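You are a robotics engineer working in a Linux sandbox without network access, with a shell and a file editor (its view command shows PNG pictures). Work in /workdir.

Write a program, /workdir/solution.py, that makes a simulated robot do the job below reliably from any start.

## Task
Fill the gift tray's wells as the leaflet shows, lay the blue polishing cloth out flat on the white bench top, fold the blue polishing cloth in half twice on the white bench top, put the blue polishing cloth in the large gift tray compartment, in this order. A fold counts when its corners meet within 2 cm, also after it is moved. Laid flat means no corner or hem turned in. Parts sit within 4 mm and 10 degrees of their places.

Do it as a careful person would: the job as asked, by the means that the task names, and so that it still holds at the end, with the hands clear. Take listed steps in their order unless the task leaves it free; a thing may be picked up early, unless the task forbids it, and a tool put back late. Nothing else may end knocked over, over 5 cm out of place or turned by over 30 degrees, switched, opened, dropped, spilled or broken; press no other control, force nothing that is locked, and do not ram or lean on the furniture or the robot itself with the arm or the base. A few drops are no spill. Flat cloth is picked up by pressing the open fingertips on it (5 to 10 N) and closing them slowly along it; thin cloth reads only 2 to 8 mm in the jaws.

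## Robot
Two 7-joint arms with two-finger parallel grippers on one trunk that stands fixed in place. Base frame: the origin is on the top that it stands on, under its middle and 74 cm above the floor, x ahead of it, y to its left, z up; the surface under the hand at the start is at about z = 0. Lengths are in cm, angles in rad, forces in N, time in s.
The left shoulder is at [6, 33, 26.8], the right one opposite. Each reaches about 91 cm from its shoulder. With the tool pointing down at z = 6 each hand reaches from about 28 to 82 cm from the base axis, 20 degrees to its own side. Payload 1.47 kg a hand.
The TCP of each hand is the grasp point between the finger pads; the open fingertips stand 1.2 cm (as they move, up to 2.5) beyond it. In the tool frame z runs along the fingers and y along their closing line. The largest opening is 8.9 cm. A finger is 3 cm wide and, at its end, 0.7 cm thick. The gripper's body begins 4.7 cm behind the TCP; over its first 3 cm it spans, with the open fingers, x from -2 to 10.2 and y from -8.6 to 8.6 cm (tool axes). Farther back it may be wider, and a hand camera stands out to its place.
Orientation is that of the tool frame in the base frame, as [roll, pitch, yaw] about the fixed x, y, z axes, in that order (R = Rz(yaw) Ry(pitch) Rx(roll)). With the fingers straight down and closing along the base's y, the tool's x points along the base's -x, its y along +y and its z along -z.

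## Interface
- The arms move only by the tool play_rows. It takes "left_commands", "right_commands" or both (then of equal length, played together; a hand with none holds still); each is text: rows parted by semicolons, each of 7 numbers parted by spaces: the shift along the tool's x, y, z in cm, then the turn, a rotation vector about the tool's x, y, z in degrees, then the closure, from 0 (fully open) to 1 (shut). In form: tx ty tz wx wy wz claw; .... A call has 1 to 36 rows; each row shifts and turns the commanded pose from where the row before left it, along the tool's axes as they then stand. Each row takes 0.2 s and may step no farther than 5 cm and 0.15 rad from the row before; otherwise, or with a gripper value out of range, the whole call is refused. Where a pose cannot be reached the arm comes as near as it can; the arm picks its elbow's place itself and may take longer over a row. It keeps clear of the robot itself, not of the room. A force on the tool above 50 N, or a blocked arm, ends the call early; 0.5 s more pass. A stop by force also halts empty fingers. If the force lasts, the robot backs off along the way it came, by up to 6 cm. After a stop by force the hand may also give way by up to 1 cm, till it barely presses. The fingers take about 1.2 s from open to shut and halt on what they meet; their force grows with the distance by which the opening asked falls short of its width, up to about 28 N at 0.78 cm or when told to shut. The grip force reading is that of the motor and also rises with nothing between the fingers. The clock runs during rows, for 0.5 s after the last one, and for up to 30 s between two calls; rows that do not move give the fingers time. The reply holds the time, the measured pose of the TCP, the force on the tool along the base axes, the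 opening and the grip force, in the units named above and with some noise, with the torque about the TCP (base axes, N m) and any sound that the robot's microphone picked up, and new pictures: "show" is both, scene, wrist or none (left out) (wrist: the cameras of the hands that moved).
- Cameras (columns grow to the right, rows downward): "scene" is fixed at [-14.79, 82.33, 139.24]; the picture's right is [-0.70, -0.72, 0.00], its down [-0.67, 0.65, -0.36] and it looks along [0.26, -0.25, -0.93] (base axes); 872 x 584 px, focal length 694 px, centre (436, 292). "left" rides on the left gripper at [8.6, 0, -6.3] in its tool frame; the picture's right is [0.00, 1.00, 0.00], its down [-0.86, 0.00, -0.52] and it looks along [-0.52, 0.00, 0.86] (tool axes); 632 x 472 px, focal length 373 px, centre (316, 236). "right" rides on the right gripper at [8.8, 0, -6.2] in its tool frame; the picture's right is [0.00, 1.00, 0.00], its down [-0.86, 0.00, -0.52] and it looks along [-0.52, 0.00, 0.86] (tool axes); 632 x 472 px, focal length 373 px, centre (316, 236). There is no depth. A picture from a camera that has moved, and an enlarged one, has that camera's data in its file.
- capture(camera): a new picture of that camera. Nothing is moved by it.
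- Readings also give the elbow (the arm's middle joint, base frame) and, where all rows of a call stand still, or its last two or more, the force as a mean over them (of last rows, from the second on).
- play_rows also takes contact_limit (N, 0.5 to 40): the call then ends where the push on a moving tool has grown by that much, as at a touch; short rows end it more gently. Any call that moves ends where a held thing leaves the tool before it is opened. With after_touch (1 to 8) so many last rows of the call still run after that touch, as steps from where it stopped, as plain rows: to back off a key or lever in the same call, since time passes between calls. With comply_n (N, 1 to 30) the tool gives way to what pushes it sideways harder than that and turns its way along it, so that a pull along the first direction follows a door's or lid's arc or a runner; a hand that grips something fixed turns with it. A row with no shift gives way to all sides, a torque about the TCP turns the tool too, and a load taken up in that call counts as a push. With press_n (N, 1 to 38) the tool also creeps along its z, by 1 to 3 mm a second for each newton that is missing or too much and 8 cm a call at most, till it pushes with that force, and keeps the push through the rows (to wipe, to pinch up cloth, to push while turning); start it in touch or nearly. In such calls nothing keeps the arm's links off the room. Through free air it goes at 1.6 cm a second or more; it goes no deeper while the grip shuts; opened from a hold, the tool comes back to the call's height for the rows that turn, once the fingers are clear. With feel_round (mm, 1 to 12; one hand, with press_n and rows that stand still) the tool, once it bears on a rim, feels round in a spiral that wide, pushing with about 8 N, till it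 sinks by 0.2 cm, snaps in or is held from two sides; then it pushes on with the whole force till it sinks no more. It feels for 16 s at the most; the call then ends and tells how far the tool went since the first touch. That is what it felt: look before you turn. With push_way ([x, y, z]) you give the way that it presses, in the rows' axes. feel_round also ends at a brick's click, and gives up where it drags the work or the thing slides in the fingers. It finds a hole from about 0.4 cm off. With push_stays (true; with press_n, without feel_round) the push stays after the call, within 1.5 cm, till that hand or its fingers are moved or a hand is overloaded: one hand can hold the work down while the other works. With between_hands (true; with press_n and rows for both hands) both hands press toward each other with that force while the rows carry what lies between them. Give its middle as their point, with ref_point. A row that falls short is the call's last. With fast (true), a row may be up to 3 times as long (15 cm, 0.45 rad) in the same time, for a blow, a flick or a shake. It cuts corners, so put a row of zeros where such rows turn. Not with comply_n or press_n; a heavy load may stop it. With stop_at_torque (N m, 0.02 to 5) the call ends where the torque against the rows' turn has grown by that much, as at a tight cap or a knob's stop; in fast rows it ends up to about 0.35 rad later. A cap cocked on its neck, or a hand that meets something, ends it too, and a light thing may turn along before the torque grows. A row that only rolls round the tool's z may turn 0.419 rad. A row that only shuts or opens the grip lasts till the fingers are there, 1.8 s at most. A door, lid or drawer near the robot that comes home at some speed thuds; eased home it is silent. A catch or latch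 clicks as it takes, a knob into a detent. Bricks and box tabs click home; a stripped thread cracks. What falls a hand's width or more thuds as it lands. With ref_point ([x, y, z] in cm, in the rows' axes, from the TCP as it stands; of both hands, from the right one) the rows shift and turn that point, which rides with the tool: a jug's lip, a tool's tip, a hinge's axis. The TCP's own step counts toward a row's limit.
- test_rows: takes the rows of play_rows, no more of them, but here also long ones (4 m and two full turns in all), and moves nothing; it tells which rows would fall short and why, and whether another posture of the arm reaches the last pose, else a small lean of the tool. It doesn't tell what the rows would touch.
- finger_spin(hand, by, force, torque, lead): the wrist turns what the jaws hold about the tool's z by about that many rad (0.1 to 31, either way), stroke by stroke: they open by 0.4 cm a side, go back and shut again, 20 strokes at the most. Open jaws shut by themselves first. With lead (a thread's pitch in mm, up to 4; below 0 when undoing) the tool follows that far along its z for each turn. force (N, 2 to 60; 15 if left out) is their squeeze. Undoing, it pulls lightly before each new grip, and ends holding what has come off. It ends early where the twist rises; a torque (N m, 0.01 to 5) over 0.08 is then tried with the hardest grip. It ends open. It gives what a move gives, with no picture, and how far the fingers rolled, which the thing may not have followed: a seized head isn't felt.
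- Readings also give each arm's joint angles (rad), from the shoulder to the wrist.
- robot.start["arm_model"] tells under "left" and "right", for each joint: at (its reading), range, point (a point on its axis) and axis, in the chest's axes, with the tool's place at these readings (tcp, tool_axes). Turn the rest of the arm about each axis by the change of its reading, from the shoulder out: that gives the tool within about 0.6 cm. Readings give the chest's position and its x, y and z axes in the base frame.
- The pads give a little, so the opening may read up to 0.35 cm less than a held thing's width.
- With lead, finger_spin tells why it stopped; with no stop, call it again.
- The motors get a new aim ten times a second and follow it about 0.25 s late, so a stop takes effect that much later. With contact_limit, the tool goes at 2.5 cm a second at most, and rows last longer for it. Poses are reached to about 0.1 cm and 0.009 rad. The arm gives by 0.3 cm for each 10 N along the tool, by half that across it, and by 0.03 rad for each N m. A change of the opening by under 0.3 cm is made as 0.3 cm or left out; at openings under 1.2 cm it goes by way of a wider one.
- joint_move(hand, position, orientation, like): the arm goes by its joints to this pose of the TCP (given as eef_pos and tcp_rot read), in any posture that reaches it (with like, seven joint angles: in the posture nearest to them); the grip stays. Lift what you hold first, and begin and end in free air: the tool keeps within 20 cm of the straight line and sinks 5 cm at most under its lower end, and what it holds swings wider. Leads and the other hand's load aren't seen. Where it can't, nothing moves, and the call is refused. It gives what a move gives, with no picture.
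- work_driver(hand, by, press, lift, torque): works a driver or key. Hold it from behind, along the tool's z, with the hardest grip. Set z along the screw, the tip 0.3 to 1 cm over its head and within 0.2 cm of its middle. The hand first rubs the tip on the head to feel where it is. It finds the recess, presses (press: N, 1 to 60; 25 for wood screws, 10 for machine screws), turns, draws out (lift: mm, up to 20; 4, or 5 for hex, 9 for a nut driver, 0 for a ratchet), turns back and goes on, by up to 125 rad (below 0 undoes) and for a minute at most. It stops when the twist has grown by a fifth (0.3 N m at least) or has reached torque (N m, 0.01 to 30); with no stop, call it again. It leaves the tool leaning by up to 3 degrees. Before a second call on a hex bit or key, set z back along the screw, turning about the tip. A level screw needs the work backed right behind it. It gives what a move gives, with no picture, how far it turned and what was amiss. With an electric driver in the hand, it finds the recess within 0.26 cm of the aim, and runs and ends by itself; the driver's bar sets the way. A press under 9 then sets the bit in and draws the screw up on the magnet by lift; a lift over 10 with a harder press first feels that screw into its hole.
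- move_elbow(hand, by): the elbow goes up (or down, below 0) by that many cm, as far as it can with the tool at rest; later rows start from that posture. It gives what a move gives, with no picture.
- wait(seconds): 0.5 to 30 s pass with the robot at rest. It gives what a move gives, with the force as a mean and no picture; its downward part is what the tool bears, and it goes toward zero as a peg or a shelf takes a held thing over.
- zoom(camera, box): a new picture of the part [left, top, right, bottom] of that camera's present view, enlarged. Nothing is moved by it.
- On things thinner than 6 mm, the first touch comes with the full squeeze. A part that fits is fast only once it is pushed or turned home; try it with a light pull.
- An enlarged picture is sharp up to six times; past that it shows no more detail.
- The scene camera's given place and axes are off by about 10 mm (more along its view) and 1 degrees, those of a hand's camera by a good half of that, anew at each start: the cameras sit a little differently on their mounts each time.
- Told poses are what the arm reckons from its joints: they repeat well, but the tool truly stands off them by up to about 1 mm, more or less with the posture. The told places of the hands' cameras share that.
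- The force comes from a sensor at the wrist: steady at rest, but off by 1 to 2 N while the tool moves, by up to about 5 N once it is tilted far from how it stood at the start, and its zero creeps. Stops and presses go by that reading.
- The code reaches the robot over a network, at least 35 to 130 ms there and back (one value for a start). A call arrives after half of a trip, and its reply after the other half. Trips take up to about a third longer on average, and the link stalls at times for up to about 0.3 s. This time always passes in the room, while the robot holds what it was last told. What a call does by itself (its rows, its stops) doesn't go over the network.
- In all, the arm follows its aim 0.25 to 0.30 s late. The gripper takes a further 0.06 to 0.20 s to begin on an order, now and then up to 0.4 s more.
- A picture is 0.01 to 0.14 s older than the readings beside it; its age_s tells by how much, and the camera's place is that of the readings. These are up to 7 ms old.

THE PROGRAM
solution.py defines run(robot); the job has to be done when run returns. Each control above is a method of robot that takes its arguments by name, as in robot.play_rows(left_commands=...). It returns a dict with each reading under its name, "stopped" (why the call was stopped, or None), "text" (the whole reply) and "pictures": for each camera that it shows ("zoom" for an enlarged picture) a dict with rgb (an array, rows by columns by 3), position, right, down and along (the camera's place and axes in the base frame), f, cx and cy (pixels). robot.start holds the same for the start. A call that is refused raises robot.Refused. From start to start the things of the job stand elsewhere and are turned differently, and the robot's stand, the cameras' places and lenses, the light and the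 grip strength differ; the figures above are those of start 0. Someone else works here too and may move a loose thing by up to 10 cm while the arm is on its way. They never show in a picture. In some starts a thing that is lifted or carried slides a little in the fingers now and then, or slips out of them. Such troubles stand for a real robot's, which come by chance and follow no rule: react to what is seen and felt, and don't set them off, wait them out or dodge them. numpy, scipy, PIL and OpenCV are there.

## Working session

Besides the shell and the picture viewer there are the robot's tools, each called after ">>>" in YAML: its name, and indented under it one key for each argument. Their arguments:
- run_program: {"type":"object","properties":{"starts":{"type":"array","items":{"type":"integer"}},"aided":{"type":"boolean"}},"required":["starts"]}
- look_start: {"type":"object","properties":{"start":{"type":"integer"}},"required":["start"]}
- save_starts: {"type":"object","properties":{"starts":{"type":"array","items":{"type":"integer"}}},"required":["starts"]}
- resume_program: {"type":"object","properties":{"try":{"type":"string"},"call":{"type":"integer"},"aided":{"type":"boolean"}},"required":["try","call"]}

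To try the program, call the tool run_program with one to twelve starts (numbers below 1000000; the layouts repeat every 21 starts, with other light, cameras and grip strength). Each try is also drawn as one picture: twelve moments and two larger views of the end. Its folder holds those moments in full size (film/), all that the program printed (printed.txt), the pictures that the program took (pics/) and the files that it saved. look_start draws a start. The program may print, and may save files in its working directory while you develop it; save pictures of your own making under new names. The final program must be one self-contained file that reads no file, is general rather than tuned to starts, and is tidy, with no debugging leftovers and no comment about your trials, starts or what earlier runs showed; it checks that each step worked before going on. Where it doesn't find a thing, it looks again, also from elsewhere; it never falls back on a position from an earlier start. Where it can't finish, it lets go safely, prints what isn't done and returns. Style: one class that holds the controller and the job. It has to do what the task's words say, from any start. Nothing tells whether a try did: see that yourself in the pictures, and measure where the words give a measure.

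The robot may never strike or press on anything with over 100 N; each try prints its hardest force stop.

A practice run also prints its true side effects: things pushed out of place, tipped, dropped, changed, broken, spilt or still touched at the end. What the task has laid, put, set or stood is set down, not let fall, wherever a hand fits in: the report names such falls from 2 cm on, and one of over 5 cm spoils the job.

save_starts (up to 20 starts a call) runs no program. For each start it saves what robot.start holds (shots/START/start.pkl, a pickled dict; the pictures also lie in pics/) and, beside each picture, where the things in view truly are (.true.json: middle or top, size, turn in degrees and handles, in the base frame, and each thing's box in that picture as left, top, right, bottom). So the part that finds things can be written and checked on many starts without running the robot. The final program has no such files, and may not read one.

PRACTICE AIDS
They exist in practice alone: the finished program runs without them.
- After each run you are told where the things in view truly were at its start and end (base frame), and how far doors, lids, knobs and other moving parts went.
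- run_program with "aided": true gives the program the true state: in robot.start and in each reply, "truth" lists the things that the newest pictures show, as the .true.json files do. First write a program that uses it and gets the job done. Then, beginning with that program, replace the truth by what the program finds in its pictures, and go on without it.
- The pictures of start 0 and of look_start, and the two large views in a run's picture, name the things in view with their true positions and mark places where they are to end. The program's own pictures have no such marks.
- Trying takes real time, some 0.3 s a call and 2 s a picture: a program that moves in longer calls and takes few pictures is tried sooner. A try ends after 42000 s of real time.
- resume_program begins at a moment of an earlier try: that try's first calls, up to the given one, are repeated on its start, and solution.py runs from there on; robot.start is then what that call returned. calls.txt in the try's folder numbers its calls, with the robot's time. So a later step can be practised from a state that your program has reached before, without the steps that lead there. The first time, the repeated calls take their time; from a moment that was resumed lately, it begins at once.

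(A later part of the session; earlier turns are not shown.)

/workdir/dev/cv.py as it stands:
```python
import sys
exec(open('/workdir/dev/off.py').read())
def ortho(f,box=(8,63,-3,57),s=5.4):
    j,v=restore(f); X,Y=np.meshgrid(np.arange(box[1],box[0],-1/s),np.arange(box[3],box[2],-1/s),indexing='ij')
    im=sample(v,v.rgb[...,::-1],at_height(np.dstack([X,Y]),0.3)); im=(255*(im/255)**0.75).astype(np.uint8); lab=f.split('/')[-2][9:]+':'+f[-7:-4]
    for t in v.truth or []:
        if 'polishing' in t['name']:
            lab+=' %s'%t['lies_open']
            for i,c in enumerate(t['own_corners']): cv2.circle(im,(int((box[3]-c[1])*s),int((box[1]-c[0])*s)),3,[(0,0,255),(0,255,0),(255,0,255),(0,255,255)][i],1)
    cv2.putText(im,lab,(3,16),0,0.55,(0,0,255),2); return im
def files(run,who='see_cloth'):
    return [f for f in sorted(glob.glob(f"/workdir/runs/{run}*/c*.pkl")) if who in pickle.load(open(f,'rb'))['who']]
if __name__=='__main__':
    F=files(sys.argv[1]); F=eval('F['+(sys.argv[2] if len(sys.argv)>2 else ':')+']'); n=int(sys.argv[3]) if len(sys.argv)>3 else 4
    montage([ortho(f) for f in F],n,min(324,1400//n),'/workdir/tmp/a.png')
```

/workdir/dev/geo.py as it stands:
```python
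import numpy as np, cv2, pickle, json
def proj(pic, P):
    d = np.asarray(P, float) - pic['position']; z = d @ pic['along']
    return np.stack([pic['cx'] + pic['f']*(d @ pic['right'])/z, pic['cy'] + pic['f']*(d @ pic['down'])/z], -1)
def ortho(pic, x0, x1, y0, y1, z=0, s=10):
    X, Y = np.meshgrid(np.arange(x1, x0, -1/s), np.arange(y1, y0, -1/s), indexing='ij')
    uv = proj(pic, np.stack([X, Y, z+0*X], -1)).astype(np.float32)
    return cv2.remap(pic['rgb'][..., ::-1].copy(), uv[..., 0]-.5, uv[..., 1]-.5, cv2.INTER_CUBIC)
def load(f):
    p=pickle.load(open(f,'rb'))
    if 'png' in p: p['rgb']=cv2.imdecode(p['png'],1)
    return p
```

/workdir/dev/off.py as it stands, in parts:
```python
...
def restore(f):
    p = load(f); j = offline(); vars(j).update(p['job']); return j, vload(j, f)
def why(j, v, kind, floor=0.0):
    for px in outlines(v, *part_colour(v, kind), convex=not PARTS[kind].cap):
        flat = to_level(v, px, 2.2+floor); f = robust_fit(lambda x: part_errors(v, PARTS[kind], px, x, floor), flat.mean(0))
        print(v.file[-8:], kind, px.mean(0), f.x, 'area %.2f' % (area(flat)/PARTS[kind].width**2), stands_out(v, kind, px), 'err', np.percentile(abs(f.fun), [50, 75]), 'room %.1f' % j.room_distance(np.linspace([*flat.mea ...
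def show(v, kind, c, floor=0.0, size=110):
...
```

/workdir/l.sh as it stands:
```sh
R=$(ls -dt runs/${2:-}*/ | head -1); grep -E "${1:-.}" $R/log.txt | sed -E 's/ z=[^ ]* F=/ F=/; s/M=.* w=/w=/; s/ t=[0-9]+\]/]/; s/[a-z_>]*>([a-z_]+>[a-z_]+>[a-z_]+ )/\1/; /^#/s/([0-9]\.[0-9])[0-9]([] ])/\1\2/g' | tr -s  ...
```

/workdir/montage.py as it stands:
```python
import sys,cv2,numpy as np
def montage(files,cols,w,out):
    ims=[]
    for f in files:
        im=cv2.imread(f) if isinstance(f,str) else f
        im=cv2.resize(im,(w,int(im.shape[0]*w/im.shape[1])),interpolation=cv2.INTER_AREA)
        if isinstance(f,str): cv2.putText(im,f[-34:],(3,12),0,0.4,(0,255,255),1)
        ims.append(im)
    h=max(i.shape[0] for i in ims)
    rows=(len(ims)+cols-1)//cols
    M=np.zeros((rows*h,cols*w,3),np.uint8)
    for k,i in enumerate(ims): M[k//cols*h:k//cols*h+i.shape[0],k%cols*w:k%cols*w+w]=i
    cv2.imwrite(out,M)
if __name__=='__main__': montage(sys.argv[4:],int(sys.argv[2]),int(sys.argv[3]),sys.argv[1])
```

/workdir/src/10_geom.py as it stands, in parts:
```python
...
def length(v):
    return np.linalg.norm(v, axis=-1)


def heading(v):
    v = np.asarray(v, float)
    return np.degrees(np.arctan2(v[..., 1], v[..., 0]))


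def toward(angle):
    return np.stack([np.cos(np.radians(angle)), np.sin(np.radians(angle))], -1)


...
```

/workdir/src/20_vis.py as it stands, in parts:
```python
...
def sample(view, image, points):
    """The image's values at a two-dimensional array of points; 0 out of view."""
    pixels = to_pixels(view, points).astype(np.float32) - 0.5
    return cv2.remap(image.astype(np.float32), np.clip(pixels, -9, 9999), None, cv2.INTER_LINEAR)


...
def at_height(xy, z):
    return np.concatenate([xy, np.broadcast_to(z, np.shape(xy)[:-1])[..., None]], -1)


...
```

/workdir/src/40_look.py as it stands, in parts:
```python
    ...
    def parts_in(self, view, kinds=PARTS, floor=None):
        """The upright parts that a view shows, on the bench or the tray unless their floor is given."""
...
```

>>> run_program:
  starts: [1,2,3,4,6,12]
  aided: true

```text
start 1: the program ran to its end; ended at 397 s after 263 calls; force stops 0; side effects: polishing cloth is still touched; picture: runs/058_start1/film.png
truly, at the start (base frame, cm): gift tray middle [14.2, 76.0, 1.1], turned -89.0 degrees; napkin ring middle [31.1, 48.4, 1.4], turned -72.0 degrees; thimble middle [28.2, 27.5, 1.4], turned -91.0 degrees; napkin ring middle [27.9, 58.0, 1.4], turned -84.0 degrees; pill pot middle [35.2, 41.5, 1.6], turned -100.0 degrees; polish phial middle [37.7, 49.7, 2.6], turned -80.0 degrees; brooch mount middle [17.9, 93.6, 1.3], turned -98.0 degrees; blue polishing cloth middle [19.5, 44.7, 1.6], its own corners [[13.6, 49.4, 0.1], [9.6, 43.4, 1.0], [29.2, 41.0, 0.1], [22.7, 53.4, 0.1]], 26% lying open; white bench top top [29.6, 19.2, 0.0], turned -90.0 degrees; large gift tray compartment top [8.0, 75.9, 0.4], turned -89.0 degrees; yellow t-shirt middle [19.9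, -7.1, 3.2], its own corners (two of the hem, then the upper outer ends) [[12.0, -7.5, 0.1], [19.2, -6.7, 0.1], [24.8, -16.9, 0.1], [14.4, 0.6, 0.1]], the middle of its top edge [28.3, -9.3, 0.5], 20% lying open
truly, at the end (base frame, cm): gift tray middle [14.2, 76.0, 1.1], turned -89.0 degrees; napkin ring middle [20.8, 82.4, 1.9], turned -73.0 degrees; thimble middle [20.8, 76.0, 1.9], turned 60.0 degrees; napkin ring middle [20.9, 69.7, 1.9], turned -99.0 degrees; pill pot middle [26.7, 82.6, 2.1], turned 170.0 degrees; polish phial middle [26.8, 76.1, 3.1], turned -75.0 degrees; brooch mount middle [27.0, 69.7, 1.8], turned -89.0 degrees; blue polishing cloth middle [43.5, 23.0, 1.3], its own corners [[33.5, 20.3, 1.6], [41.9, 11.9, 0.4], [47.0, 25.9, 0.1], [43.0, 31.6, 0.1]], 35% lying open; white bench top top [29.6, 19.2, 0.0], turned -90.0 degrees; large gift tray compartment top [8.0, 75.9, 0.4], turned -89.0 degrees; yellow t-shirt middle [19.9, -7.1, 3.2], its own corners (two of the hem, then the upper outer ends) [[12.0, -7.5, 0.1], [19.2, -6.7, 0.1], [24.8, -16.9, 0.1], [14.4, 0.6, 0.1]], the middle of its top edge [28.3, -9.3, 0.5], 20% lying open
FAIL RuntimeError('no room for the left hand')

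start 2: the program ran to its end; ended at 290 s after 186 calls; force stops 0; side effects: polishing cloth is still touched; picture: runs/058_start2/film.png
truly, at the start (base frame, cm): gift tray middle [16.7, 78.7, 1.1], turned -90.0 degrees; napkin ring middle [36.5, 51.2, 1.4], turned -115.0 degrees; thimble middle [41.9, 33.0, 1.4], turned -81.0 degrees; napkin ring middle [31.8, 61.0, 1.4], turned -109.0 degrees; pill pot middle [33.7, 41.7, 1.6], turned -77.0 degrees; polish phial middle [24.8, 63.9, 2.6], turned -66.0 degrees; brooch mount middle [17.0, 93.6, 1.3], turned -89.0 degrees; blue polishing cloth middle [19.5, 44.7, 1.6], its own corners [[13.6, 49.4, 0.1], [9.6, 43.4, 1.0], [29.2, 41.0, 0.1], [22.7, 53.4, 0.1]], 26% lying open; white bench top top [29.6, 19.2, 0.0], turned -90.0 degrees; large gift tray compartment top [10.5, 78.7, 0.4], turned -90.0 degrees; yellow t-shirt middle [19.9, -7.1, 3.2], its own corners (two of the hem, then the upper outer ends) [[12.0, -7.5, 0.1], [19.2, -6.7, 0.1], [24.8, -16.9, 0.1], [14.4, 0.6, 0.1]], the middle of its top edge [28.3, -9.3, 0.5], 20% lying open
truly, at the end (base frame, cm): gift tray middle [16.7, 78.7, 1.1], turned -90.0 degrees; napkin ring middle [23.3, 72.3, 1.9], turned -146.0 degrees; thimble middle [23.3, 78.7, 1.9], turned -96.0 degrees; napkin ring middle [23.3, 85.0, 1.9], turned -123.0 degrees; pill pot middle [29.4, 85.0, 2.1], turned -137.0 degrees; polish phial middle [29.5, 78.7, 3.1], turned -66.0 degrees; brooch mount middle [29.5, 72.2, 1.8], turned -90.0 degrees; blue polishing cloth middle [43.9, 18.5, 1.5], its own corners [[38.7, 21.1, 1.6], [41.6, 15.5, 0.8], [44.0, 11.6, 2.9], [53.1, 12.4, 0.1]], 27% lying open; white bench top top [29.6, 19.2, 0.0], turned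 -90.0 degrees; large gift tray compartment top [10.5, 78.7, 0.4], turned -90.0 degrees; yellow t-shirt middle [19.9, -7.1, 3.2], its own corners (two of the hem, then the upper outer ends) [[12.0, -7.5, 0.1], [19.2, -6.7, 0.1], [24.8, -16.9, 0.1], [14.4, 0.6, 0.1]], the middle of its top edge [28.3, -9.3, 0.5], 20% lying open
FAIL RuntimeError('no room for the left hand')

start 3: the program ran to its end; ended at 302 s after 187 calls; force stops 0; side effects: polishing cloth is still touched; picture: runs/058_start3/film.png
truly, at the start (base frame, cm): gift tray middle [24.7, 80.4, 1.1], turned -92.0 degrees; napkin ring middle [38.3, 51.7, 1.4], turned -97.0 degrees; thimble middle [38.3, 28.3, 1.4], turned -91.0 degrees; napkin ring middle [34.8, 64.2, 1.4], turned -72.0 degrees; pill pot middle [27.7, 32.5, 1.6], turned -110.0 degrees; polish phial middle [28.1, 52.6, 2.6], turned -91.0 degrees; brooch mount middle [4.1, 95.1, 1.3], turned -110.0 degrees; blue polishing cloth middle [19.5, 44.7, 1.6], its own corners [[13.6, 49.4, 0.1], [9.6, 43.4, 1.0], [29.2, 41.0, 0.1], [22.7, 53.4, 0.1]], 26% lying open; white bench top top [29.6, 19.2, 0.0], turned -90.0 degrees; large gift tray compartment top [18.5, 80.6, 0.4], turned -92.0 degrees; yellow t-shirt middle [19.9, -7.1, 3.2], its own corners (two of the hem, then the upper outer ends) [[12.0, -7.5, 0.1], [19.2, -6.7, 0.1], [24.8, -16.9, 0.1], [14.4, 0.6, 0.1]], the middle of its top edge [28.3, -9.3, 0.5], 20% lying open
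truly, at the end (base frame, cm): gift tray middle [24.8, 80.4, 1.1], turned -92.0 degrees; napkin ring middle [31.5, 86.6, 1.9], turned -82.0 degrees; thimble middle [31.4, 80.2, 1.9], turned -106.0 degrees; napkin ring middle [31.1, 73.7, 1.9], turned -86.0 degrees; pill pot middle [37.7, 86.4, 2.1], turned -111.0 degrees; polish phial middle [37.4, 80.0, 3.1], turned -90.0 degrees; brooch mount middle [37.2, 73.6, 1.8], turned -92.0 degrees; blue polishing cloth middle [45.0, 21.7, 1.1], its own corners [[38.1, 19.1, 1.6], [39.2, 12.1, 0.1], [45.4, 26.0, 0.1], [45.8, 29.3, 2.3]], 40% lying open; white bench top top [29.6, 19.2, 0.0], turned -90.0 degrees; large gift tray compartment top [18.5, 80.6, 0.4], turned -92.0 degrees; yellow t-shirt middle [19.9, -7.1, 3.2], its own corners (two of the hem, then the upper outer ends) [[12.0, -7.5, 0.1], [19.2, -6.7, 0.1], [24.8, -16.9, 0.1], [14.4, 0.6, 0.1]], the middle of its top edge [28.3, -9.3, 0.5], 20% lying open
FAIL RuntimeError('no room for the left hand')

start 4: the program ran to its end; ended at 331 s after 211 calls; force stops 0; side effects: polishing cloth is still touched; picture: runs/058_start4/film.png
truly, at the start (base frame, cm): gift tray middle [17.0, 79.8, 1.1], turned -86.0 degrees; napkin ring middle [31.5, 54.1, 1.4], turned -62.0 degrees; thimble middle [26.7, 22.9, 1.4], turned -83.0 degrees; napkin ring middle [27.5, 64.3, 1.4], turned -63.0 degrees; pill pot middle [44.6, 34.2, 1.6], turned -109.0 degrees; polish phial middle [37.8, 55.9, 2.6], turned -105.0 degrees; brooch mount middle [9.8, 95.5, 1.3], turned -82.0 degrees; blue polishing cloth middle [19.5, 44.7, 1.6], its own corners [[13.7, 49.4, 0.1], [9.6, 43.4, 1.0], [29.2, 41.0, 0.1], [22.7, 53.4, 0.1]], 26% lying open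; white bench top top [29.6, 19.2, 0.0], turned -90.0 degrees; large gift tray compartment top [10.7, 79.3, 0.4], turned -86.0 degrees; yellow t-shirt middle [19.9, -7.1, 3.2], its own corners (two of the hem, then the upper outer ends) [[12.0, -7.5, 0.1], [19.2, -6.7, 0.1], [24.8, -16.9, 0.1], [14.4, 0.6, 0.1]], the middle of its top edge [28.3, -9.3, 0.5], 20% lying open
truly, at the end (base frame, cm): gift tray middle [17.0, 79.8, 1.1], turned -86.0 degrees; napkin ring middle [24.0, 74.0, 1.9], turned -78.0 degrees; thimble middle [23.5, 80.3, 1.9], turned -23.0 degrees; brooch mount middle [30.1, 74.4, 1.8], turned -86.0 degrees; blue polishing cloth middle [45.4, 23.2, 1.0], its own corners [[34.3, 20.8, 0.3], [40.7, 12.0, 1.5], [45.5, 29.7, 0.1], [46.6, 28.4, 0.3]], 35% lying open; white bench top top [29.6, 19.2, 0.0], turned -90.0 degrees; large gift tray compartment top [10.7, 79.3, 0.4], turned -86.0 degrees; yellow t-shirt middle [19.9, -7.1, 3.2], its own corners (two of the hem, then the upper outer ends) [[12.0, -7.5, 0.1], [19.2, -6.7, 0.1], [24.8, -16.9, 0.1], [14.4, 0.6, 0.1]], the middle of its top edge [28.3, -9.3, 0.5], 20% lying open
FAIL RuntimeError('no room for the left hand')

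start 6: the program ran to its end; ended at 962 s after 496 calls; force stops 0; side effects: none; picture: runs/058_start6/film.png
truly, at the start (base frame, cm): gift tray middle [14.4, 67.2, 1.1], turned -78.0 degrees; napkin ring middle [37.0, 52.8, 1.4], turned -93.0 degrees; thimble middle [31.0, 26.9, 1.4], turned -69.0 degrees; napkin ring middle [36.8, 63.3, 1.4], turned -87.0 degrees; pill pot middle [43.8, 41.3, 1.6], turned -58.0 degrees; polish phial middle [31.4, 50.9, 2.6], turned -102.0 degrees; brooch mount middle [2.7, 91.4, 1.3], turned -71.0 degrees; blue polishing cloth middle [19.5, 44.7, 1.6], its own corners [[13.6, 49.4, 0.1], [9.6, 43.4, 1.0], [29.2, 41.0, 0.1], [22.7, 53.4, 0.1]], 26% lying open; white bench top top [29.6, 19.2, 0.0], turned -90.0 degrees; large gift tray compartment top [8.3, 65.9, 0.4], turned -78.0 degrees; yellow t-shirt middle [19.9, -7.1, 3.2], its own corners (two of the hem, then the upper outer ends) [[12.0, -7.5, 0.1], [19.2, -6.7, 0.1], [24.8, -16.9, 0.1], [14.4, 0.6, 0.1]], the middle of its top edge [28.3, -9.3, 0.5], 20% lying open; leaflet middle [51.3, 68.9, 13.3], turned -90.0 degrees
truly, at the end (base frame, cm): gift tray middle [14.5, 67.2, 1.1], turned -78.0 degrees; napkin ring middle [19.6, 74.8, 1.9], turned -98.0 degrees; thimble middle [20.9, 68.5, 1.9], turned -69.0 degrees; napkin ring middle [22.4, 62.4, 1.9], turned -87.0 degrees; pill pot middle [25.5, 76.1, 2.1], turned -119.0 degrees; polish phial middle [26.9, 69.8, 3.1], turned -102.0 degrees; brooch mount middle [28.3, 63.5, 1.8], turned -78.0 degrees; blue polishing cloth middle [32.1, 26.1, 0.4], its own corners [[49.7, 33.5, 1.3], [36.0, 10.9, 0.6], [16.9, 17.4, 0.3], [28.3, 42.2, 0.2]], 79% lying open; white bench top top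 [29.6, 19.2, 0.0], turned -90.0 degrees; large gift tray compartment top [8.4, 65.9, 0.4], turned -78.0 degrees; yellow t-shirt middle [19.9, -7.1, 3.2], its own corners (two of the hem, then the upper outer ends) [[12.0, -7.5, 0.1], [19.2, -6.7, 0.1], [24.8, -16.9, 0.1], [14.4, 0.6, 0.1]], the middle of its top edge [28.3, -9.3, 0.5], 20% lying open; leaflet middle [51.3, 68.9, 13.3], turned -90.0 degrees
FAIL RuntimeError("the cloth couldn't be laid flat")

start 12: the program ran to its end; ended at 531 s after 343 calls; force stops 0; side effects: none; picture: runs/058_start12/film.png
truly, at the start (base frame, cm): gift tray middle [14.8, 70.1, 1.1], turned -89.0 degrees; napkin ring middle [46.3, 39.4, 1.4], turned -96.0 degrees; thimble middle [34.2, 31.3, 1.4], turned -99.0 degrees; napkin ring middle [29.3, 53.7, 1.4], turned -64.0 degrees; pill pot middle [37.3, 43.7, 1.6], turned -57.0 degrees; polish phial middle [38.7, 61.4, 2.6], turned -96.0 degrees; brooch mount middle [22.2, 87.4, 1.3], turned -58.0 degrees; blue polishing cloth middle [19.5, 44.7, 1.6], its own corners [[13.6, 49.4, 0.1], [9.6, 43.4, 1.0], [29.2, 41.0, 0.1], [22.7, 53.4, 0.1]], 26% lying open; white bench top top [29.6, 19.2, 0.0], turned -90.0 degrees; large gift tray compartment top [8.5, 70.0, 0.4], turned -89.0 degrees; yellow t-shirt middle [19.9, -7.1, 3.2], its own corners (two of the hem, then the upper outer ends) [[12.0, -7.5, 0.1], [19.2, -6.7, 0.1], [24.8, -16.9, 0.1], [14.4, 0.6, 0.1]], the middle of its top edge [28.3, -9.3, 0.5], 20% lying open
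truly, at the end (base frame, cm): gift tray middle [14.8, 70.1, 1.1], turned -89.0 degrees; napkin ring middle [21.3, 76.6, 1.9], turned -112.0 degrees; thimble middle [21.4, 70.2, 1.9], turned -113.0 degrees; napkin ring middle [10.5, 70.1, 1.9], turned -64.0 degrees; brooch mount middle [27.6, 63.9, 1.8], turned -90.0 degrees; blue polishing cloth middle [19.5, 44.7, 1.6], its own corners [[13.6, 49.4, 0.1], [9.6, 43.4, 1.0], [29.2, 41.0, 0.1], [22.7, 53.4, 0.1]], 26% lying open; white bench top top [29.6, 19.2, 0.0], turned -90.0 degrees; large gift tray compartment top [8.5, 70.1, 0.4], turned -89.0 degrees; yellow t-shirt middle [19.9, -7.1, 3.2], its own corners (two of the hem, then the upper outer ends) [[12.0, -7.5, 0.1], [19.2, -6.7, 0.1], [24.8, -16.9, 0.1], [14.4, 0.6, 0.1]], the middle of its top edge [28.3, -9.3, 0.5], 20% lying open; leaflet middle [52.6, 72.6, 13.3], turned -91.0 degrees
FAIL RuntimeError("the ring couldn't be seated")
```

```bash
cd /workdir && for n in 1 2 3 4; do echo == $n; sh l.sh 'open_out.* [lr] |CLOTH|!!|= (pinch|stretch)' 058_start$n/ | grep -vE 'travel|rest' | tail -32 | grep -vE 'touch_down' | sed -E 's/F=.*w=/w=/; s/,g=.*//' | cut -c1-130 | tail -$([ $n = 1 ] && echo 24 || echo 0); done; python3 dev/cv.py '058_start[1234]' '0:16' 4
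```

```text
== 1
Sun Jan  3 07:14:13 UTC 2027
== 2
== 3
== 4grep: runs/058_start1/film//log.txt: No such file or directory
grep: runs/058_start2/film//log.txt: No such file or directory
grep: runs/058_start3/film//log.txt: No such file or directory
grep: runs/058_start4/film//log.txt: No such file or directory
```

View /workdir/tmp/a.png

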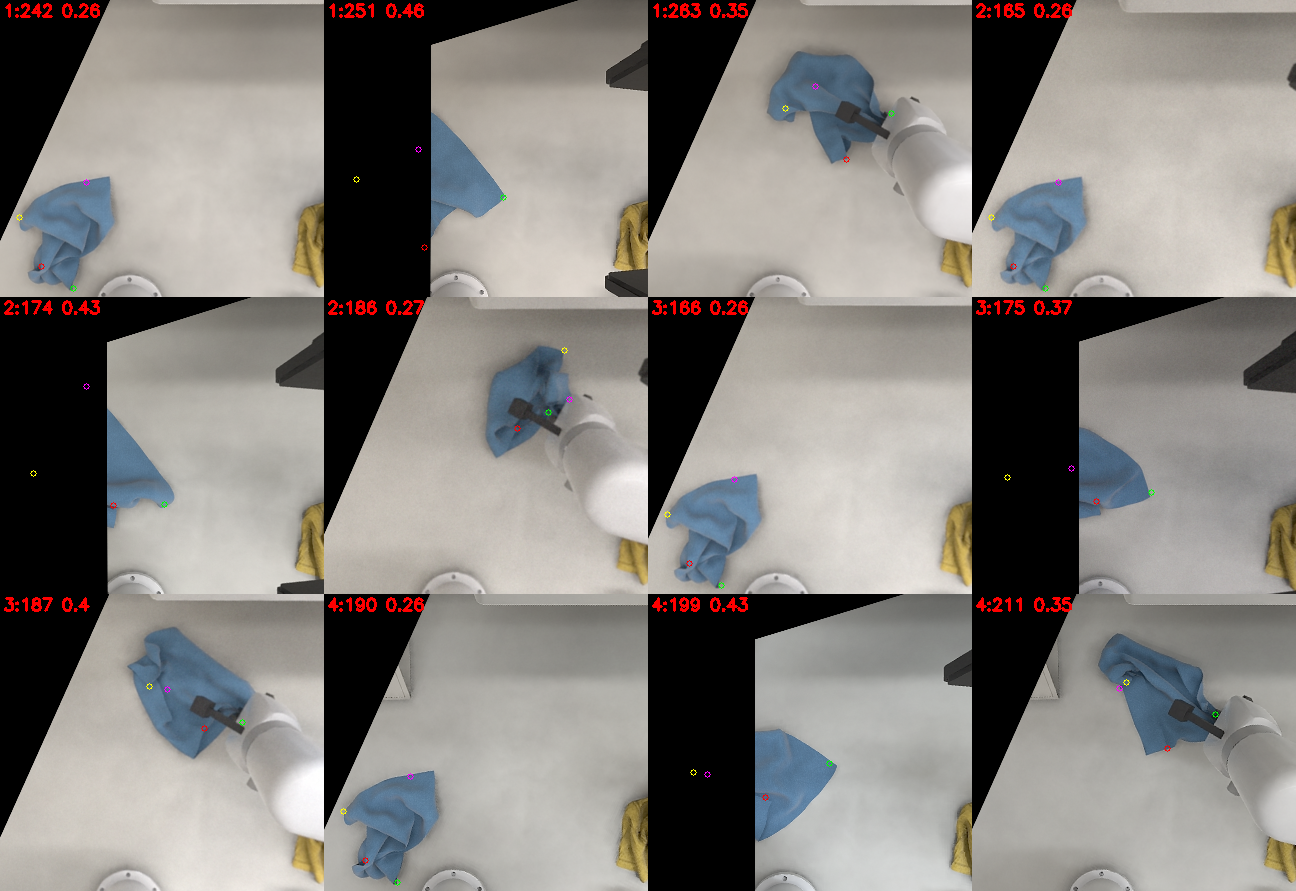

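```bash
cd /workdir && cat > l.sh <<'EOF'
R=runs/${2:-x}; [ -d $R ] || R=$(ls -dt runs/${2:-}*/ | head -1); grep -E "${1:-.}" $R/log.txt | sed -E 's/ z=[^ ]* F=/ F=/; s/M=.* w=/w=/; s/ \[[0-9]+s t=[0-9]+\]//; s/[a-z_>]*>([a-z_]+>[a-z_]+ )/\1/; /^#/s/([0-9]\.[0-9])[0-9]([] ])/\1\2/g; s/,g=.*//' | tr -s ' ' | cut -c1-170
EOF
sh l.sh 'open_out.*(steer|stretch|jaws).* [lr] |CLOTH|!!|= (pinch|stretch)' 058_start3 | tail -26; sh l.sh '= stretch|lay_away.* [lr] ' 058_start2; ls runs/058_start3/film; tail -1 runs/058_start6/calls.txt; grep '^#' runs/058_start6/log.txt | tail -2 | cut -c1-50
```

```text
CLOTH [[13.6, 49.4, 0.1], [9.6, 43.4, 1.0], [29.2, 41.0, 0.1], [22.7, 53.4, 0.1]] open 0.26 top 6.1
 = pinch True 
#171 draw_out>steer l [ 31.1 15.0 40.2 179.8 0.4 0.3] F=[ 0.3 -0.1 -0.7] w=0.31
#172 draw_out>steer l [ 30.8 49. 3.5 -180. -0.1 -0.0] F=[ 0.1 -0.2 -0.1] w=0.31
CLOTH [[25.1, 33.9, 5.2], [26.8, 23.8, 0.4], [31.2, 38.5, 0.1], [29.6, 50.5, 0.1]] open 0.37 top 5.5
 = pinch True 
#180 lay_away>steer l [ 26.7 39.0 31.5 -114.1 -0.1 0.1] F=[-0.1 -0.9 -0.5] w=0.31
#180 lay_away>steer r [ 19.0 21.5 30.9 -113.9 0.1 0.5] F=[0.4 0.5 0.1] w=0.31
#181 lay_away>stretch l [ 26.9 39.6 31.5 -114.1 -0.0 0.2] F=[-0.6 -2.5 -0.3] w=0.31
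#181 lay_away>stretch r [ 18.7 21.0 30.9 -113.8 0.0 0.4 ] F=[ 1. 1.3 -0.3] w=0.31
 = stretch 18.82 
#182 lay_away>steer l [ 47.7 29.4 3.3 -114.0 -22.0 3.9] F=[ 1.1 -0.5 1.1] w=0.31
#182 lay_away>steer r [ 39.8 12.2 3.2 -114.2 -21.8 4.1] F=[ 0.1 -0.2 -0.3] w=0.31
#184 lift_off>steer l [ 47.6 29.3 7.4 -114.0 -21.7 3.8] F=[ 0. 0. -0.1] w=3.51
CLOTH [[38.1, 19.1, 1.6], [39.2, 12.1, 0.1], [45.4, 26.0, 0.1], [45.8, 29.3, 2.3]] open 0.4 top 3.9
#179 lay_away>steer l [ 26.6 38.7 31.5 -114.1 0.2 0.3] F=[-2.3 -4.7 0. ] w=0.41
#179 lay_away>steer r [ 18.8 21.7 30.9 -114.2 -0.2 0.6] F=[ 2.1 5. -0.1] w=0.24
#180 lay_away>stretch l [ 26.6 38.7 31.5 -114.3 0.4 0.5] F=[-2.7 -4.7 0. ] w=0.41
#180 lay_away>stretch r [ 18.9 21.7 31.0 -114.2 -0.1 0.6] F=[ 1.7 5. -0.1] w=0.24
 = stretch 17.16 
#181 lay_away>steer l [ 47.5 29.0 3.4 -114.0 -22.4 3.7 ] F=[-1.3 -2.1 1. ] w=0.41
#181 lay_away>steer r [ 40.2 12.8 3.3 -113.8 -22. 4.0] F=[0.8 2.3 0.3] w=0.27
00_0s.png
01_17s.png
02_37s.png
03_60s.png
04_82s.png
05_101s.png
06_119s.png
07_144s.png
08_173s.png
09_217s.png
10_257s.png
11_302s.png
496 962.0 s capture
#495 cap left lay_anew>unpinch>lift_off>steer
#496 cap right lay_anew>unpinch>lift_off>steer
```

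```bash
cd /workdir && python3 dev/cv.py '058_start6' '1:' 6; sh l.sh 'FRAME' 058_start6
```

```text
FRAME area 0.27 mid [19.67 44.83] h -11 sides [22.41 25.16 5.66 15.28] skew 9.5 stray 5.0 ang [160, 99, 79, 122]
FRAME area 0.77 mid [42.09 23.71] h -29 sides [26.73 24.46 29.25 20.23] skew 2.7 stray 1.0 ang [115, 93, 106, 101]
FRAME area 0.91 mid [33.28 25.75] h -20 sides [29.24 27.38 27.06 25.65] skew 1.9 stray 1.8 ang [111, 128, 106, 112]
FRAME area 0.92 mid [36.21 24.25] h -24 sides [27.36 27.14 29.53 26.16] skew 0.2 stray 1.9 ang [114, 112, 111, 112]
FRAME area 0.87 mid [32.92 26.33] h -19 sides [28.98 27.21 26.67 26.35] skew 3.1 stray 3.3 ang [112, 113, 109, 110]
FRAME area 0.92 mid [36.34 23.5 ] h -22 sides [27.39 28.51 29.69 26.63] skew 0.2 stray 4.3 ang [109, 114, 117, 108]
FRAME area 0.88 mid [32.59 25.96] h -19 sides [29.56 27.23 26.4 26.15] skew 2.8 stray 3.8 ang [117, 118, 110, 102]
FRAME area 0.90 mid [36.37 22.18] h -16 sides [26.91 26.93 29.77 27.38] skew 1.5 stray 3.6 ang [114, 106, 103, 109]
FRAME area 0.83 mid [32.52 26.1 ] h -20 sides [29.42 24.33 25.66 26.09] skew 2.1 stray 2.2 ang [114, 107, 126, 108]
FRAME area 0.90 mid [36.04 24.08] h -24 sides [27.42 26.56 29.39 26.82] skew 0.6 stray 2.6 ang [116, 113, 113, 104]
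FRAME area 0.86 mid [33.21 26.38] h -18 sides [29.27 25.56 25.79 26.95] skew 2.5 stray 2.7 ang [108, 110, 114, 107]
FRAME area 0.90 mid [36.34 22.92] h -21 sides [26.41 27.41 29.93 26.88] skew 0.1 stray 3.6 ang [110, 115, 112, 107]
FRAME area 0.86 mid [32.87 26.06] h -19 sides [29.78 26.62 26.1 26.42] skew 2.2 stray 3.3 ang [110, 115, 116, 105]
FRAME area 0.88 mid [36.3 23.25] h -21 sides [26.18 27.69 29.67 26.36] skew 0.3 stray 3.3 ang [118, 116, 112, 108]
FRAME area 0.84 mid [32.79 26.09] h -19 sides [28.08 25.39 26.4 26.45] skew 1.8 stray 3.0 ang [113, 114, 115, 102]
FRAME area 0.86 mid [36.04 22.35] h -16 sides [25.42 24.4 29.49 28.31] skew 3.6 stray 4.1 ang [128, 110, 108, 103]
```

View /workdir/tmp/a.png

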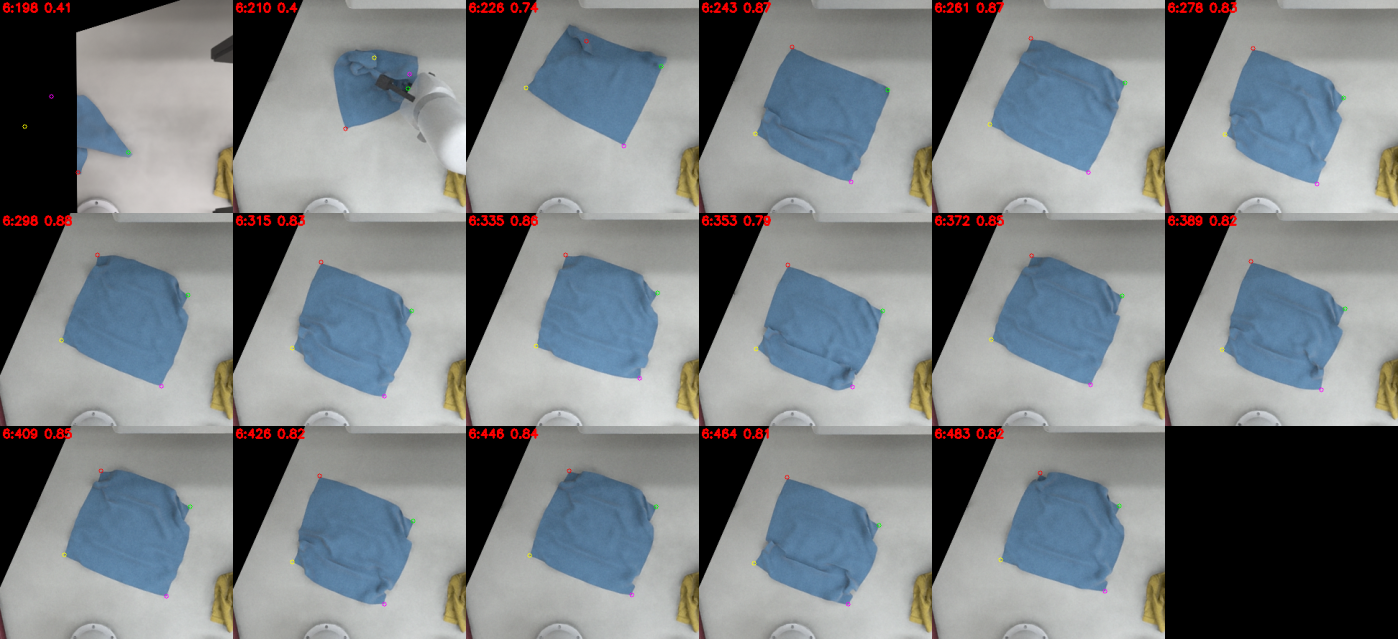

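```bash
cd /workdir && for n in 1 2 3 4 6 12; do echo $n $(grep -oE '\[[0-9]+s t=[0-9]+\]' runs/058_start$n/log.txt | tail -1) $(stat -c %y runs/058_start$n/log.txt | cut -c12-19) $(grep -c '= pick_up' runs/058_start$n/log.txt); done; sh l.sh '= (pinch|stretch)' 058_start6 | tr -d '\n=' | sed 's/pinch//g; s/stretch//g' | tr -s ' '; echo; grep -E 'pinch>work_jaws' runs/058_start6/log.txt | grep -v unpinch | grep -oE 'w=[0-9.]+' | tr -d 'w=' | tr '\n' ' '; echo; sh l.sh '= pick_up|= insert|!!|set_aside>lower' 058_start12 | cut -c1-140;  sh l.sh '= pick_up|= insert|!!' 058_start1 | cut -c1-140
```

```text
1 [713s t=395] 06:40:24 8
2 [517s t=288] 06:37:06 6
3 [556s t=301] 06:37:46 6
4 [601s t=330] 06:38:30 7
6 [2432s t=962] 07:08:55 8
12 [507s t=529] 06:36:52 14
 True True 20.60 True 18.64 True 18.08 True 17.79 True 17.78 True 16.28 True 18.01 True 15.50 True 17.82 True 17.88 True 17.86 True 16.37 True 17.72 True 15.80 True 17.49 True 15.67 True 17.69 
0.48 0.28 0.2 0.28 0.28 0.24 0.24 0.24 0.2 0.32 0.28 0.24 0.2 0.28 0.28 0.24 0.24 0.24 0.28 0.24 0.28 0.28 0.28 0.2 0.24 0.2 0.28 0.2 0.28 0.24 0.28 0.24 0.28 
 = pick_up {kind=brooch drop=3.73 ahead=-0.03 turn=-179.05 seen=-0.09 square=True} 
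 = insert True 
 = pick_up {kind=phial drop=3.79 ahead=0.02 turn=None seen=0.07 square=True} 
 = insert True 
 = pick_up {kind=pot drop=3.67 ahead=0.04 turn=None seen=-0.06 square=True} 
 = insert True 
 = pick_up {kind=thimble drop=3.70 ahead=0.06 turn=None seen=0.00 square=True} 
 = insert True 
 = pick_up {kind=ring drop=3.72 ahead=0.02 turn=None seen=0.78 square=False} 
#134 set_aside>lower l [ 10.5 70.1 4.2 -134.7 -0.1 -0.1] F=[ 0. -0.2 1.2] w=3.8
 = pick_up {kind=ring drop=3.64 ahead=0.05 turn=None seen=0.02 square=True} 
 = insert True 
 = pick_up None 
 = pick_up None 
 = pick_up None 
 = pick_up None 
 = pick_up None 
 = pick_up None 
 = pick_up None 
 = pick_up None 
 = pick_up {kind=brooch drop=3.77 ahead=0.00 turn=-179.30 seen=-0.15 square=True} 
 = insert False 
 = pick_up {kind=brooch drop=3.66 ahead=0.04 turn=-179.00 seen=-0.03 square=True} 
 = insert True 
 = pick_up {kind=phial drop=3.79 ahead=-0.03 turn=None seen=0.02 square=True} 
 = pick_up {kind=phial drop=3.69 ahead=0.03 turn=None seen=0.09 square=True} 
 = insert True 
 = pick_up {kind=pot drop=3.63 ahead=-0.02 turn=None seen=-0.15 square=True} 
 = insert True 
 = pick_up {kind=thimble drop=3.74 ahead=0.03 turn=None seen=0.02 square=True} 
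 = insert True 
 = pick_up {kind=ring drop=3.65 ahead=-0.02 turn=None seen=-0.03 square=True} 
 = insert True 
 = pick_up {kind=ring drop=3.59 ahead=0.03 turn=None seen=-0.02 square=True} 
 = insert True 
```

```bash
cd /workdir && sh l.sh '^#(1[5-8][0-9]) ' 058_start12 | grep -v 'rest' | tail -22 | cut -c1-110; cat > tmp/q.py <<'EOF'
exec(open('/workdir/dev/off.py').read())
F=sorted(glob.glob('/workdir/runs/058_start12/c*.pkl')); ims=[]
for f in F:
    n=int(f[-7:-4])
    if 122<n<185:
        j,v=restore(f); print(n,v.p['who'][-30:],[(p.kind,np.round(p.xy,1).tolist()) for p in j.parts_in(v) if p.kind=='ring'],'loose',[(p.kind,np.round(p.xy,1).tolist()) for p in j.loose])
EOF
python3 tmp/q.py
```

```text
#160 cap left fill_wells>look
#161 travel>move l [ 31.9 57.9 24.0 -135.3 0.0 0.1] F=[0.1 0.2 0.5] w=4.48
#162 fill_wells>go_home l [ 31.9 58.0 23.9 -135.0 -0.0 -0.1] F=[0.2 0.4 0.3] w=4.48
#163 travel>move l [ 21.9 70.0 31.9 0.1 -22.1 0.1] F=[ 0.6 -0.4 0.5] w=8.88
#165 cap left pick_up>approach>seek>survey>look_from>look
#166 travel>move l [ 32.1 52.0 34.1 -90.2 0.0 -17.9] F=[0.6 0.4 0.6] w=8.88
#168 cap left pick_up>approach>seek>survey>look_from>look
#169 travel>move l [ 20.0 82.9 34.0 -89.9 -0.0 -17.8] F=[0.7 0.1 0.6] w=8.88
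#171 cap left pick_up>approach>seek>survey>look_from>look
#172 travel>move l [ 16.9 61.1 31.9 -0.1 -21.6 0.0] F=[0.4 0.5 0.5] w=8.88
#174 cap left pick_up>approach>seek>survey>look_from>look
#175 travel>move l [ 27.0 43. 34. -89.8 0.0 -18.1] F=[0.6 0.5 0.3] w=8.88
#177 cap left pick_up>approach>seek>survey>look_from>look
#178 travel>move l [ 15.1 73.8 34. -90.3 -0.3 -18.1 ] F=[0.6 0.3 0.3] w=8.88
#180 cap left pick_up>approach>seek>survey>look_from>look
#181 travel>move l [ 10.6 68.2 8.6 -89.9 0.0 -0.1] F=[0.2 0.3 0.8] w=5.48
#183 cap left fill_wells>pick_up>approach>look
#184 travel>move l [ 32.0 58.0 24.0 -135.0 0.1 0.0] F=[0. 0.3 0.7] w=5.48
#185 fill_wells>go_home l [ 32.0 57.9 24.0 -134.7 0.0 0.1] F=[0. 0.2 0.4] w=5.48
#186 travel>move l [ 21.9 70.0 31.9 -0.1 -22.1 -0.1] F=[0.4 0.3 0.5] w=8.88
#188 cap left pick_up>approach>seek>survey>look_from>look
#189 travel>move l [ 31.9 51.9 34.0 -90.1 0. -18.2] F=[0.5 0.2 0.5] w=8.88
125 ll_wells>pick_up>approach>look [('ring', [29.4, 53.7])] loose [('ring', [46.3, 39.5])]
131 fill_wells>pick_up>look [('ring', [29.3, 53.7])] loose [('ring', [29.4, 53.7]), ('ring', [46.3, 39.5])]
138 fill_wells>look [] loose [('ring', [46.3, 39.5])]
142 ll_wells>pick_up>approach>look [('ring', [46.4, 39.4])] loose []
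148 fill_wells>pick_up>look [('ring', [46.3, 39.4])] loose [('ring', [46.4, 39.4])]
152 fill_wells>deliver>look [] loose []
160 fill_wells>look [('ring', [21.2, 76.5])] loose []
165 ach>seek>survey>look_from>look [] loose []
168 ach>seek>survey>look_from>look [] loose []
171 ach>seek>survey>look_from>look [('ring', [21.3, 76.6])] loose []
174 ach>seek>survey>look_from>look [] loose []
177 ach>seek>survey>look_from>look [] loose []
180 ach>seek>survey>look_from>look [('ring', [10.6, 70.2]), ('ring', [21.3, 76.6])] loose []
183 ll_wells>pick_up>approach>look [] loose []
```

```bash
cd /workdir && cat > tmp/q.py <<'EOF'
exec(open('/workdir/dev/off.py').read())
ims=[]
for n,c,fl in [(131,(29.3,53.7),0),(138,(10.5,70.1),.45),(165,(10.5,70.1),.45),(171,(10.5,70.1),.45),(183,(10.5,70.1),.45)]:
    j,v=restore(f'/workdir/runs/058_start12/c{n}.pkl'); why(j,v,'ring',fl); ims.append(show(v,'ring',np.array(c),fl,70 if n in(165,171) else 220))
montage(ims,5,270,'/workdir/tmp/a.png')
EOF
python3 tmp/q.py
```

```text
c131.pkl ring [305.59 366.1 ] [29.3  53.72] area 0.93 True err [0.06 0.07] room 10.8
c131.pkl ring [306.11 274.36] [30.67 54.93] area 0.09 True err [0.11 0.51] room 10.7
c138.pkl ring [309.08 255.2 ] [10.57 70.11] area 1.17 True err [0.03 0.8 ] room 26.8
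c138.pkl ring [558.21  48.81] [22.01 71.47] area 0.24 True err [0.4 1.1] room 20.0
c165.pkl ring [207.73 382.89] [132.41  36.15] area 4.71 True err [5.34 8.07] room -69.3
c171.pkl ring [326.94 313.52] [20.19 70.47] area 0.26 True err [0.43 1.18] room 13.8
c171.pkl ring [234.11 313.66] [10.66 70.23] area 1.16 True err [0.06 0.48] room 13.8
c171.pkl ring [326.05 263.55] [21.28 76.57] area 1.05 True err [0.06 0.11] room 13.8
c171.pkl ring [610.39 228.26] [52.54 82.5 ] area 0.06 True err [0.25 0.63] room -7.6
c183.pkl ring [306.87 217.01] [10.57 70.11] area 1.09 True err [0.03 0.54] room 26.2
```

View /workdir/tmp/a.png

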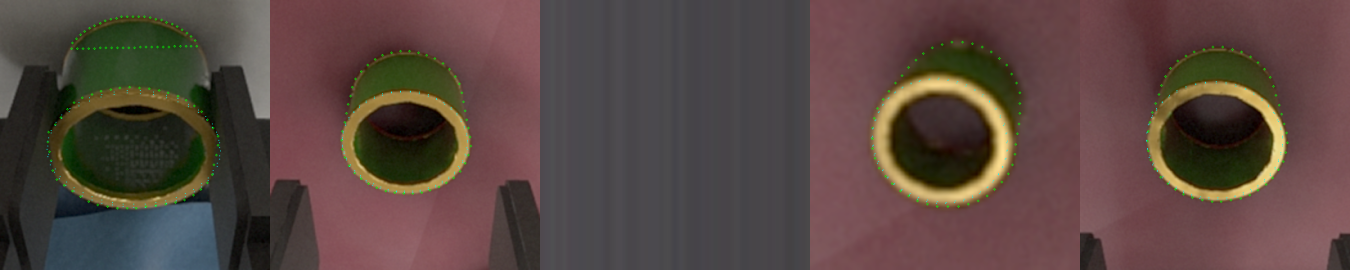

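```bash
cd /workdir && cat > tmp/q.py <<'EOF'
exec(open('/workdir/dev/off.py').read())
for R in sorted(glob.glob('/workdir/runs/05[018]_start*')):
    S={'rim':[],'wall':[],'thim':[]}
    for f in sorted(glob.glob(R+'/c*.pkl')):
        p=pickle.load(open(f,'rb'))
        if 'fill_wells' not in p['who'] or not p['truth']: continue
        j,v=restore(f)
        for t in v.truth:
            c=np.array(t.get('centre',[0,0,0])); d=length(c-v.origin); a=heading(v.origin[:2]-c[:2]); h=length(v.origin[:2]-c[:2])
            if d>25 or h<5: continue
            im=np.dstack([v.red,v.yellow,v.light])*v.clear[...,None]
            def g(ang,r,z): x=sample(v,im,at_height(c[:2]+r*toward(a+ang),z)[None])[0]; return list(x[x[:,1]>0.1])
            if t['name']=='napkin ring': S['rim']+=g(np.arange(0,360,10),1.8,c[2]+1.3); S['wall']+=g(np.arange(-40,40,5),2,c[2]+0.2)
            if t['name']=='thimble': S['thim']+=g(np.arange(-60,60,5),.8,c[2]+0.2)
    if S['rim']: print(R[-11:],*[f'{k} red {np.percentile(np.array(x)[:,0],[10,50,90])} L {np.median(np.array(x)[:,2]):.2f}' for k,x in S.items() if x])
EOF
python3 tmp/q.py
```

```text
/050_start0 rim red [0.1  0.11 0.13] L 0.61 wall red [-0.41 -0.21 -0.11] L 0.36 thim red [0.09 0.14 0.15] L 0.33
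050_start10 rim red [0.09 0.11 0.13] L 0.58 wall red [-0.45 -0.23 -0.12] L 0.36 thim red [0.09 0.13 0.16] L 0.32
050_start15 rim red [0.08 0.1  0.12] L 0.80 wall red [-0.43 -0.2  -0.11] L 0.37 thim red [0.09 0.12 0.14] L 0.33
/050_start3 rim red [0.03 0.1  0.12] L 0.93 wall red [-0.41 -0.17 -0.11] L 0.42 thim red [0.1  0.13 0.15] L 0.31
/050_start8 rim red [0.06 0.11 0.12] L 0.59 wall red [-0.37 -0.22 -0.12] L 0.41 thim red [0.1  0.15 0.2 ] L 0.40
/050_start9 rim red [0.09 0.11 0.12] L 0.63 wall red [-0.45 -0.21 -0.11] L 0.37 thim red [0.09 0.13 0.15] L 0.29
/051_start0 rim red [0.09 0.12 0.14] L 0.55 wall red [-0.46 -0.24 -0.13] L 0.29 thim red [0.1  0.13 0.15] L 0.31
/051_start1 rim red [0.06 0.11 0.12] L 0.57 wall red [-0.43 -0.22 -0.13] L 0.33 thim red [0.09 0.11 0.13] L 0.37
051_start10 rim red [0.09 0.11 0.13] L 0.57 wall red [-0.44 -0.22 -0.11] L 0.36 thim red [0.1  0.14 0.19] L 0.31
/051_start2 rim red [0.03 0.09 0.12] L 0.88 wall red [-0.42 -0.2  -0.12] L 0.42 thim red [0.1  0.13 0.15] L 0.30
/051_start6 rim red [0.08 0.1  0.12] L 0.75 wall red [-0.44 -0.2  -0.11] L 0.33 thim red [0.09 0.12 0.14] L 0.32
/051_start8 rim red [0.09 0.12 0.13] L 0.69 wall red [-0.45 -0.22 -0.12] L 0.33 thim red [0.1  0.12 0.15] L 0.35
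/051_start9 rim red [0.05 0.11 0.12] L 0.71 wall red [-0.44 -0.19 -0.11] L 0.36 thim red [0.09 0.13 0.15] L 0.29
/058_start1 rim red [0.07 0.11 0.12] L 0.58 wall red [-0.42 -0.21 -0.13] L 0.33 thim red [0.09 0.11 0.13] L 0.37
058_start12 rim red [0.04 0.1  0.12] L 1.15 wall red [-0.39 -0.18 -0.11] L 0.49 thim red [0.11 0.12 0.14] L 0.65
/058_start2 rim red [0.03 0.1  0.12] L 0.88 wall red [-0.42 -0.19 -0.11] L 0.42 thim red [0.09 0.13 0.16] L 0.29
/058_start3 rim red [0.08 0.11 0.12] L 0.70 wall red [-0.42 -0.18 -0.12] L 0.39 thim red [0.1  0.12 0.15] L 0.30
/058_start4 rim red [0.09 0.11 0.12] L 0.71 wall red [-0.43 -0.21 -0.13] L 0.37 thim red [0.09 0.13 0.14] L 0.35
/058_start6 rim red [0.08 0.1  0.12] L 0.77 wall red [-0.45 -0.21 -0.12] L 0.35 thim red [0.09 0.12 0.14] L 0.32
```

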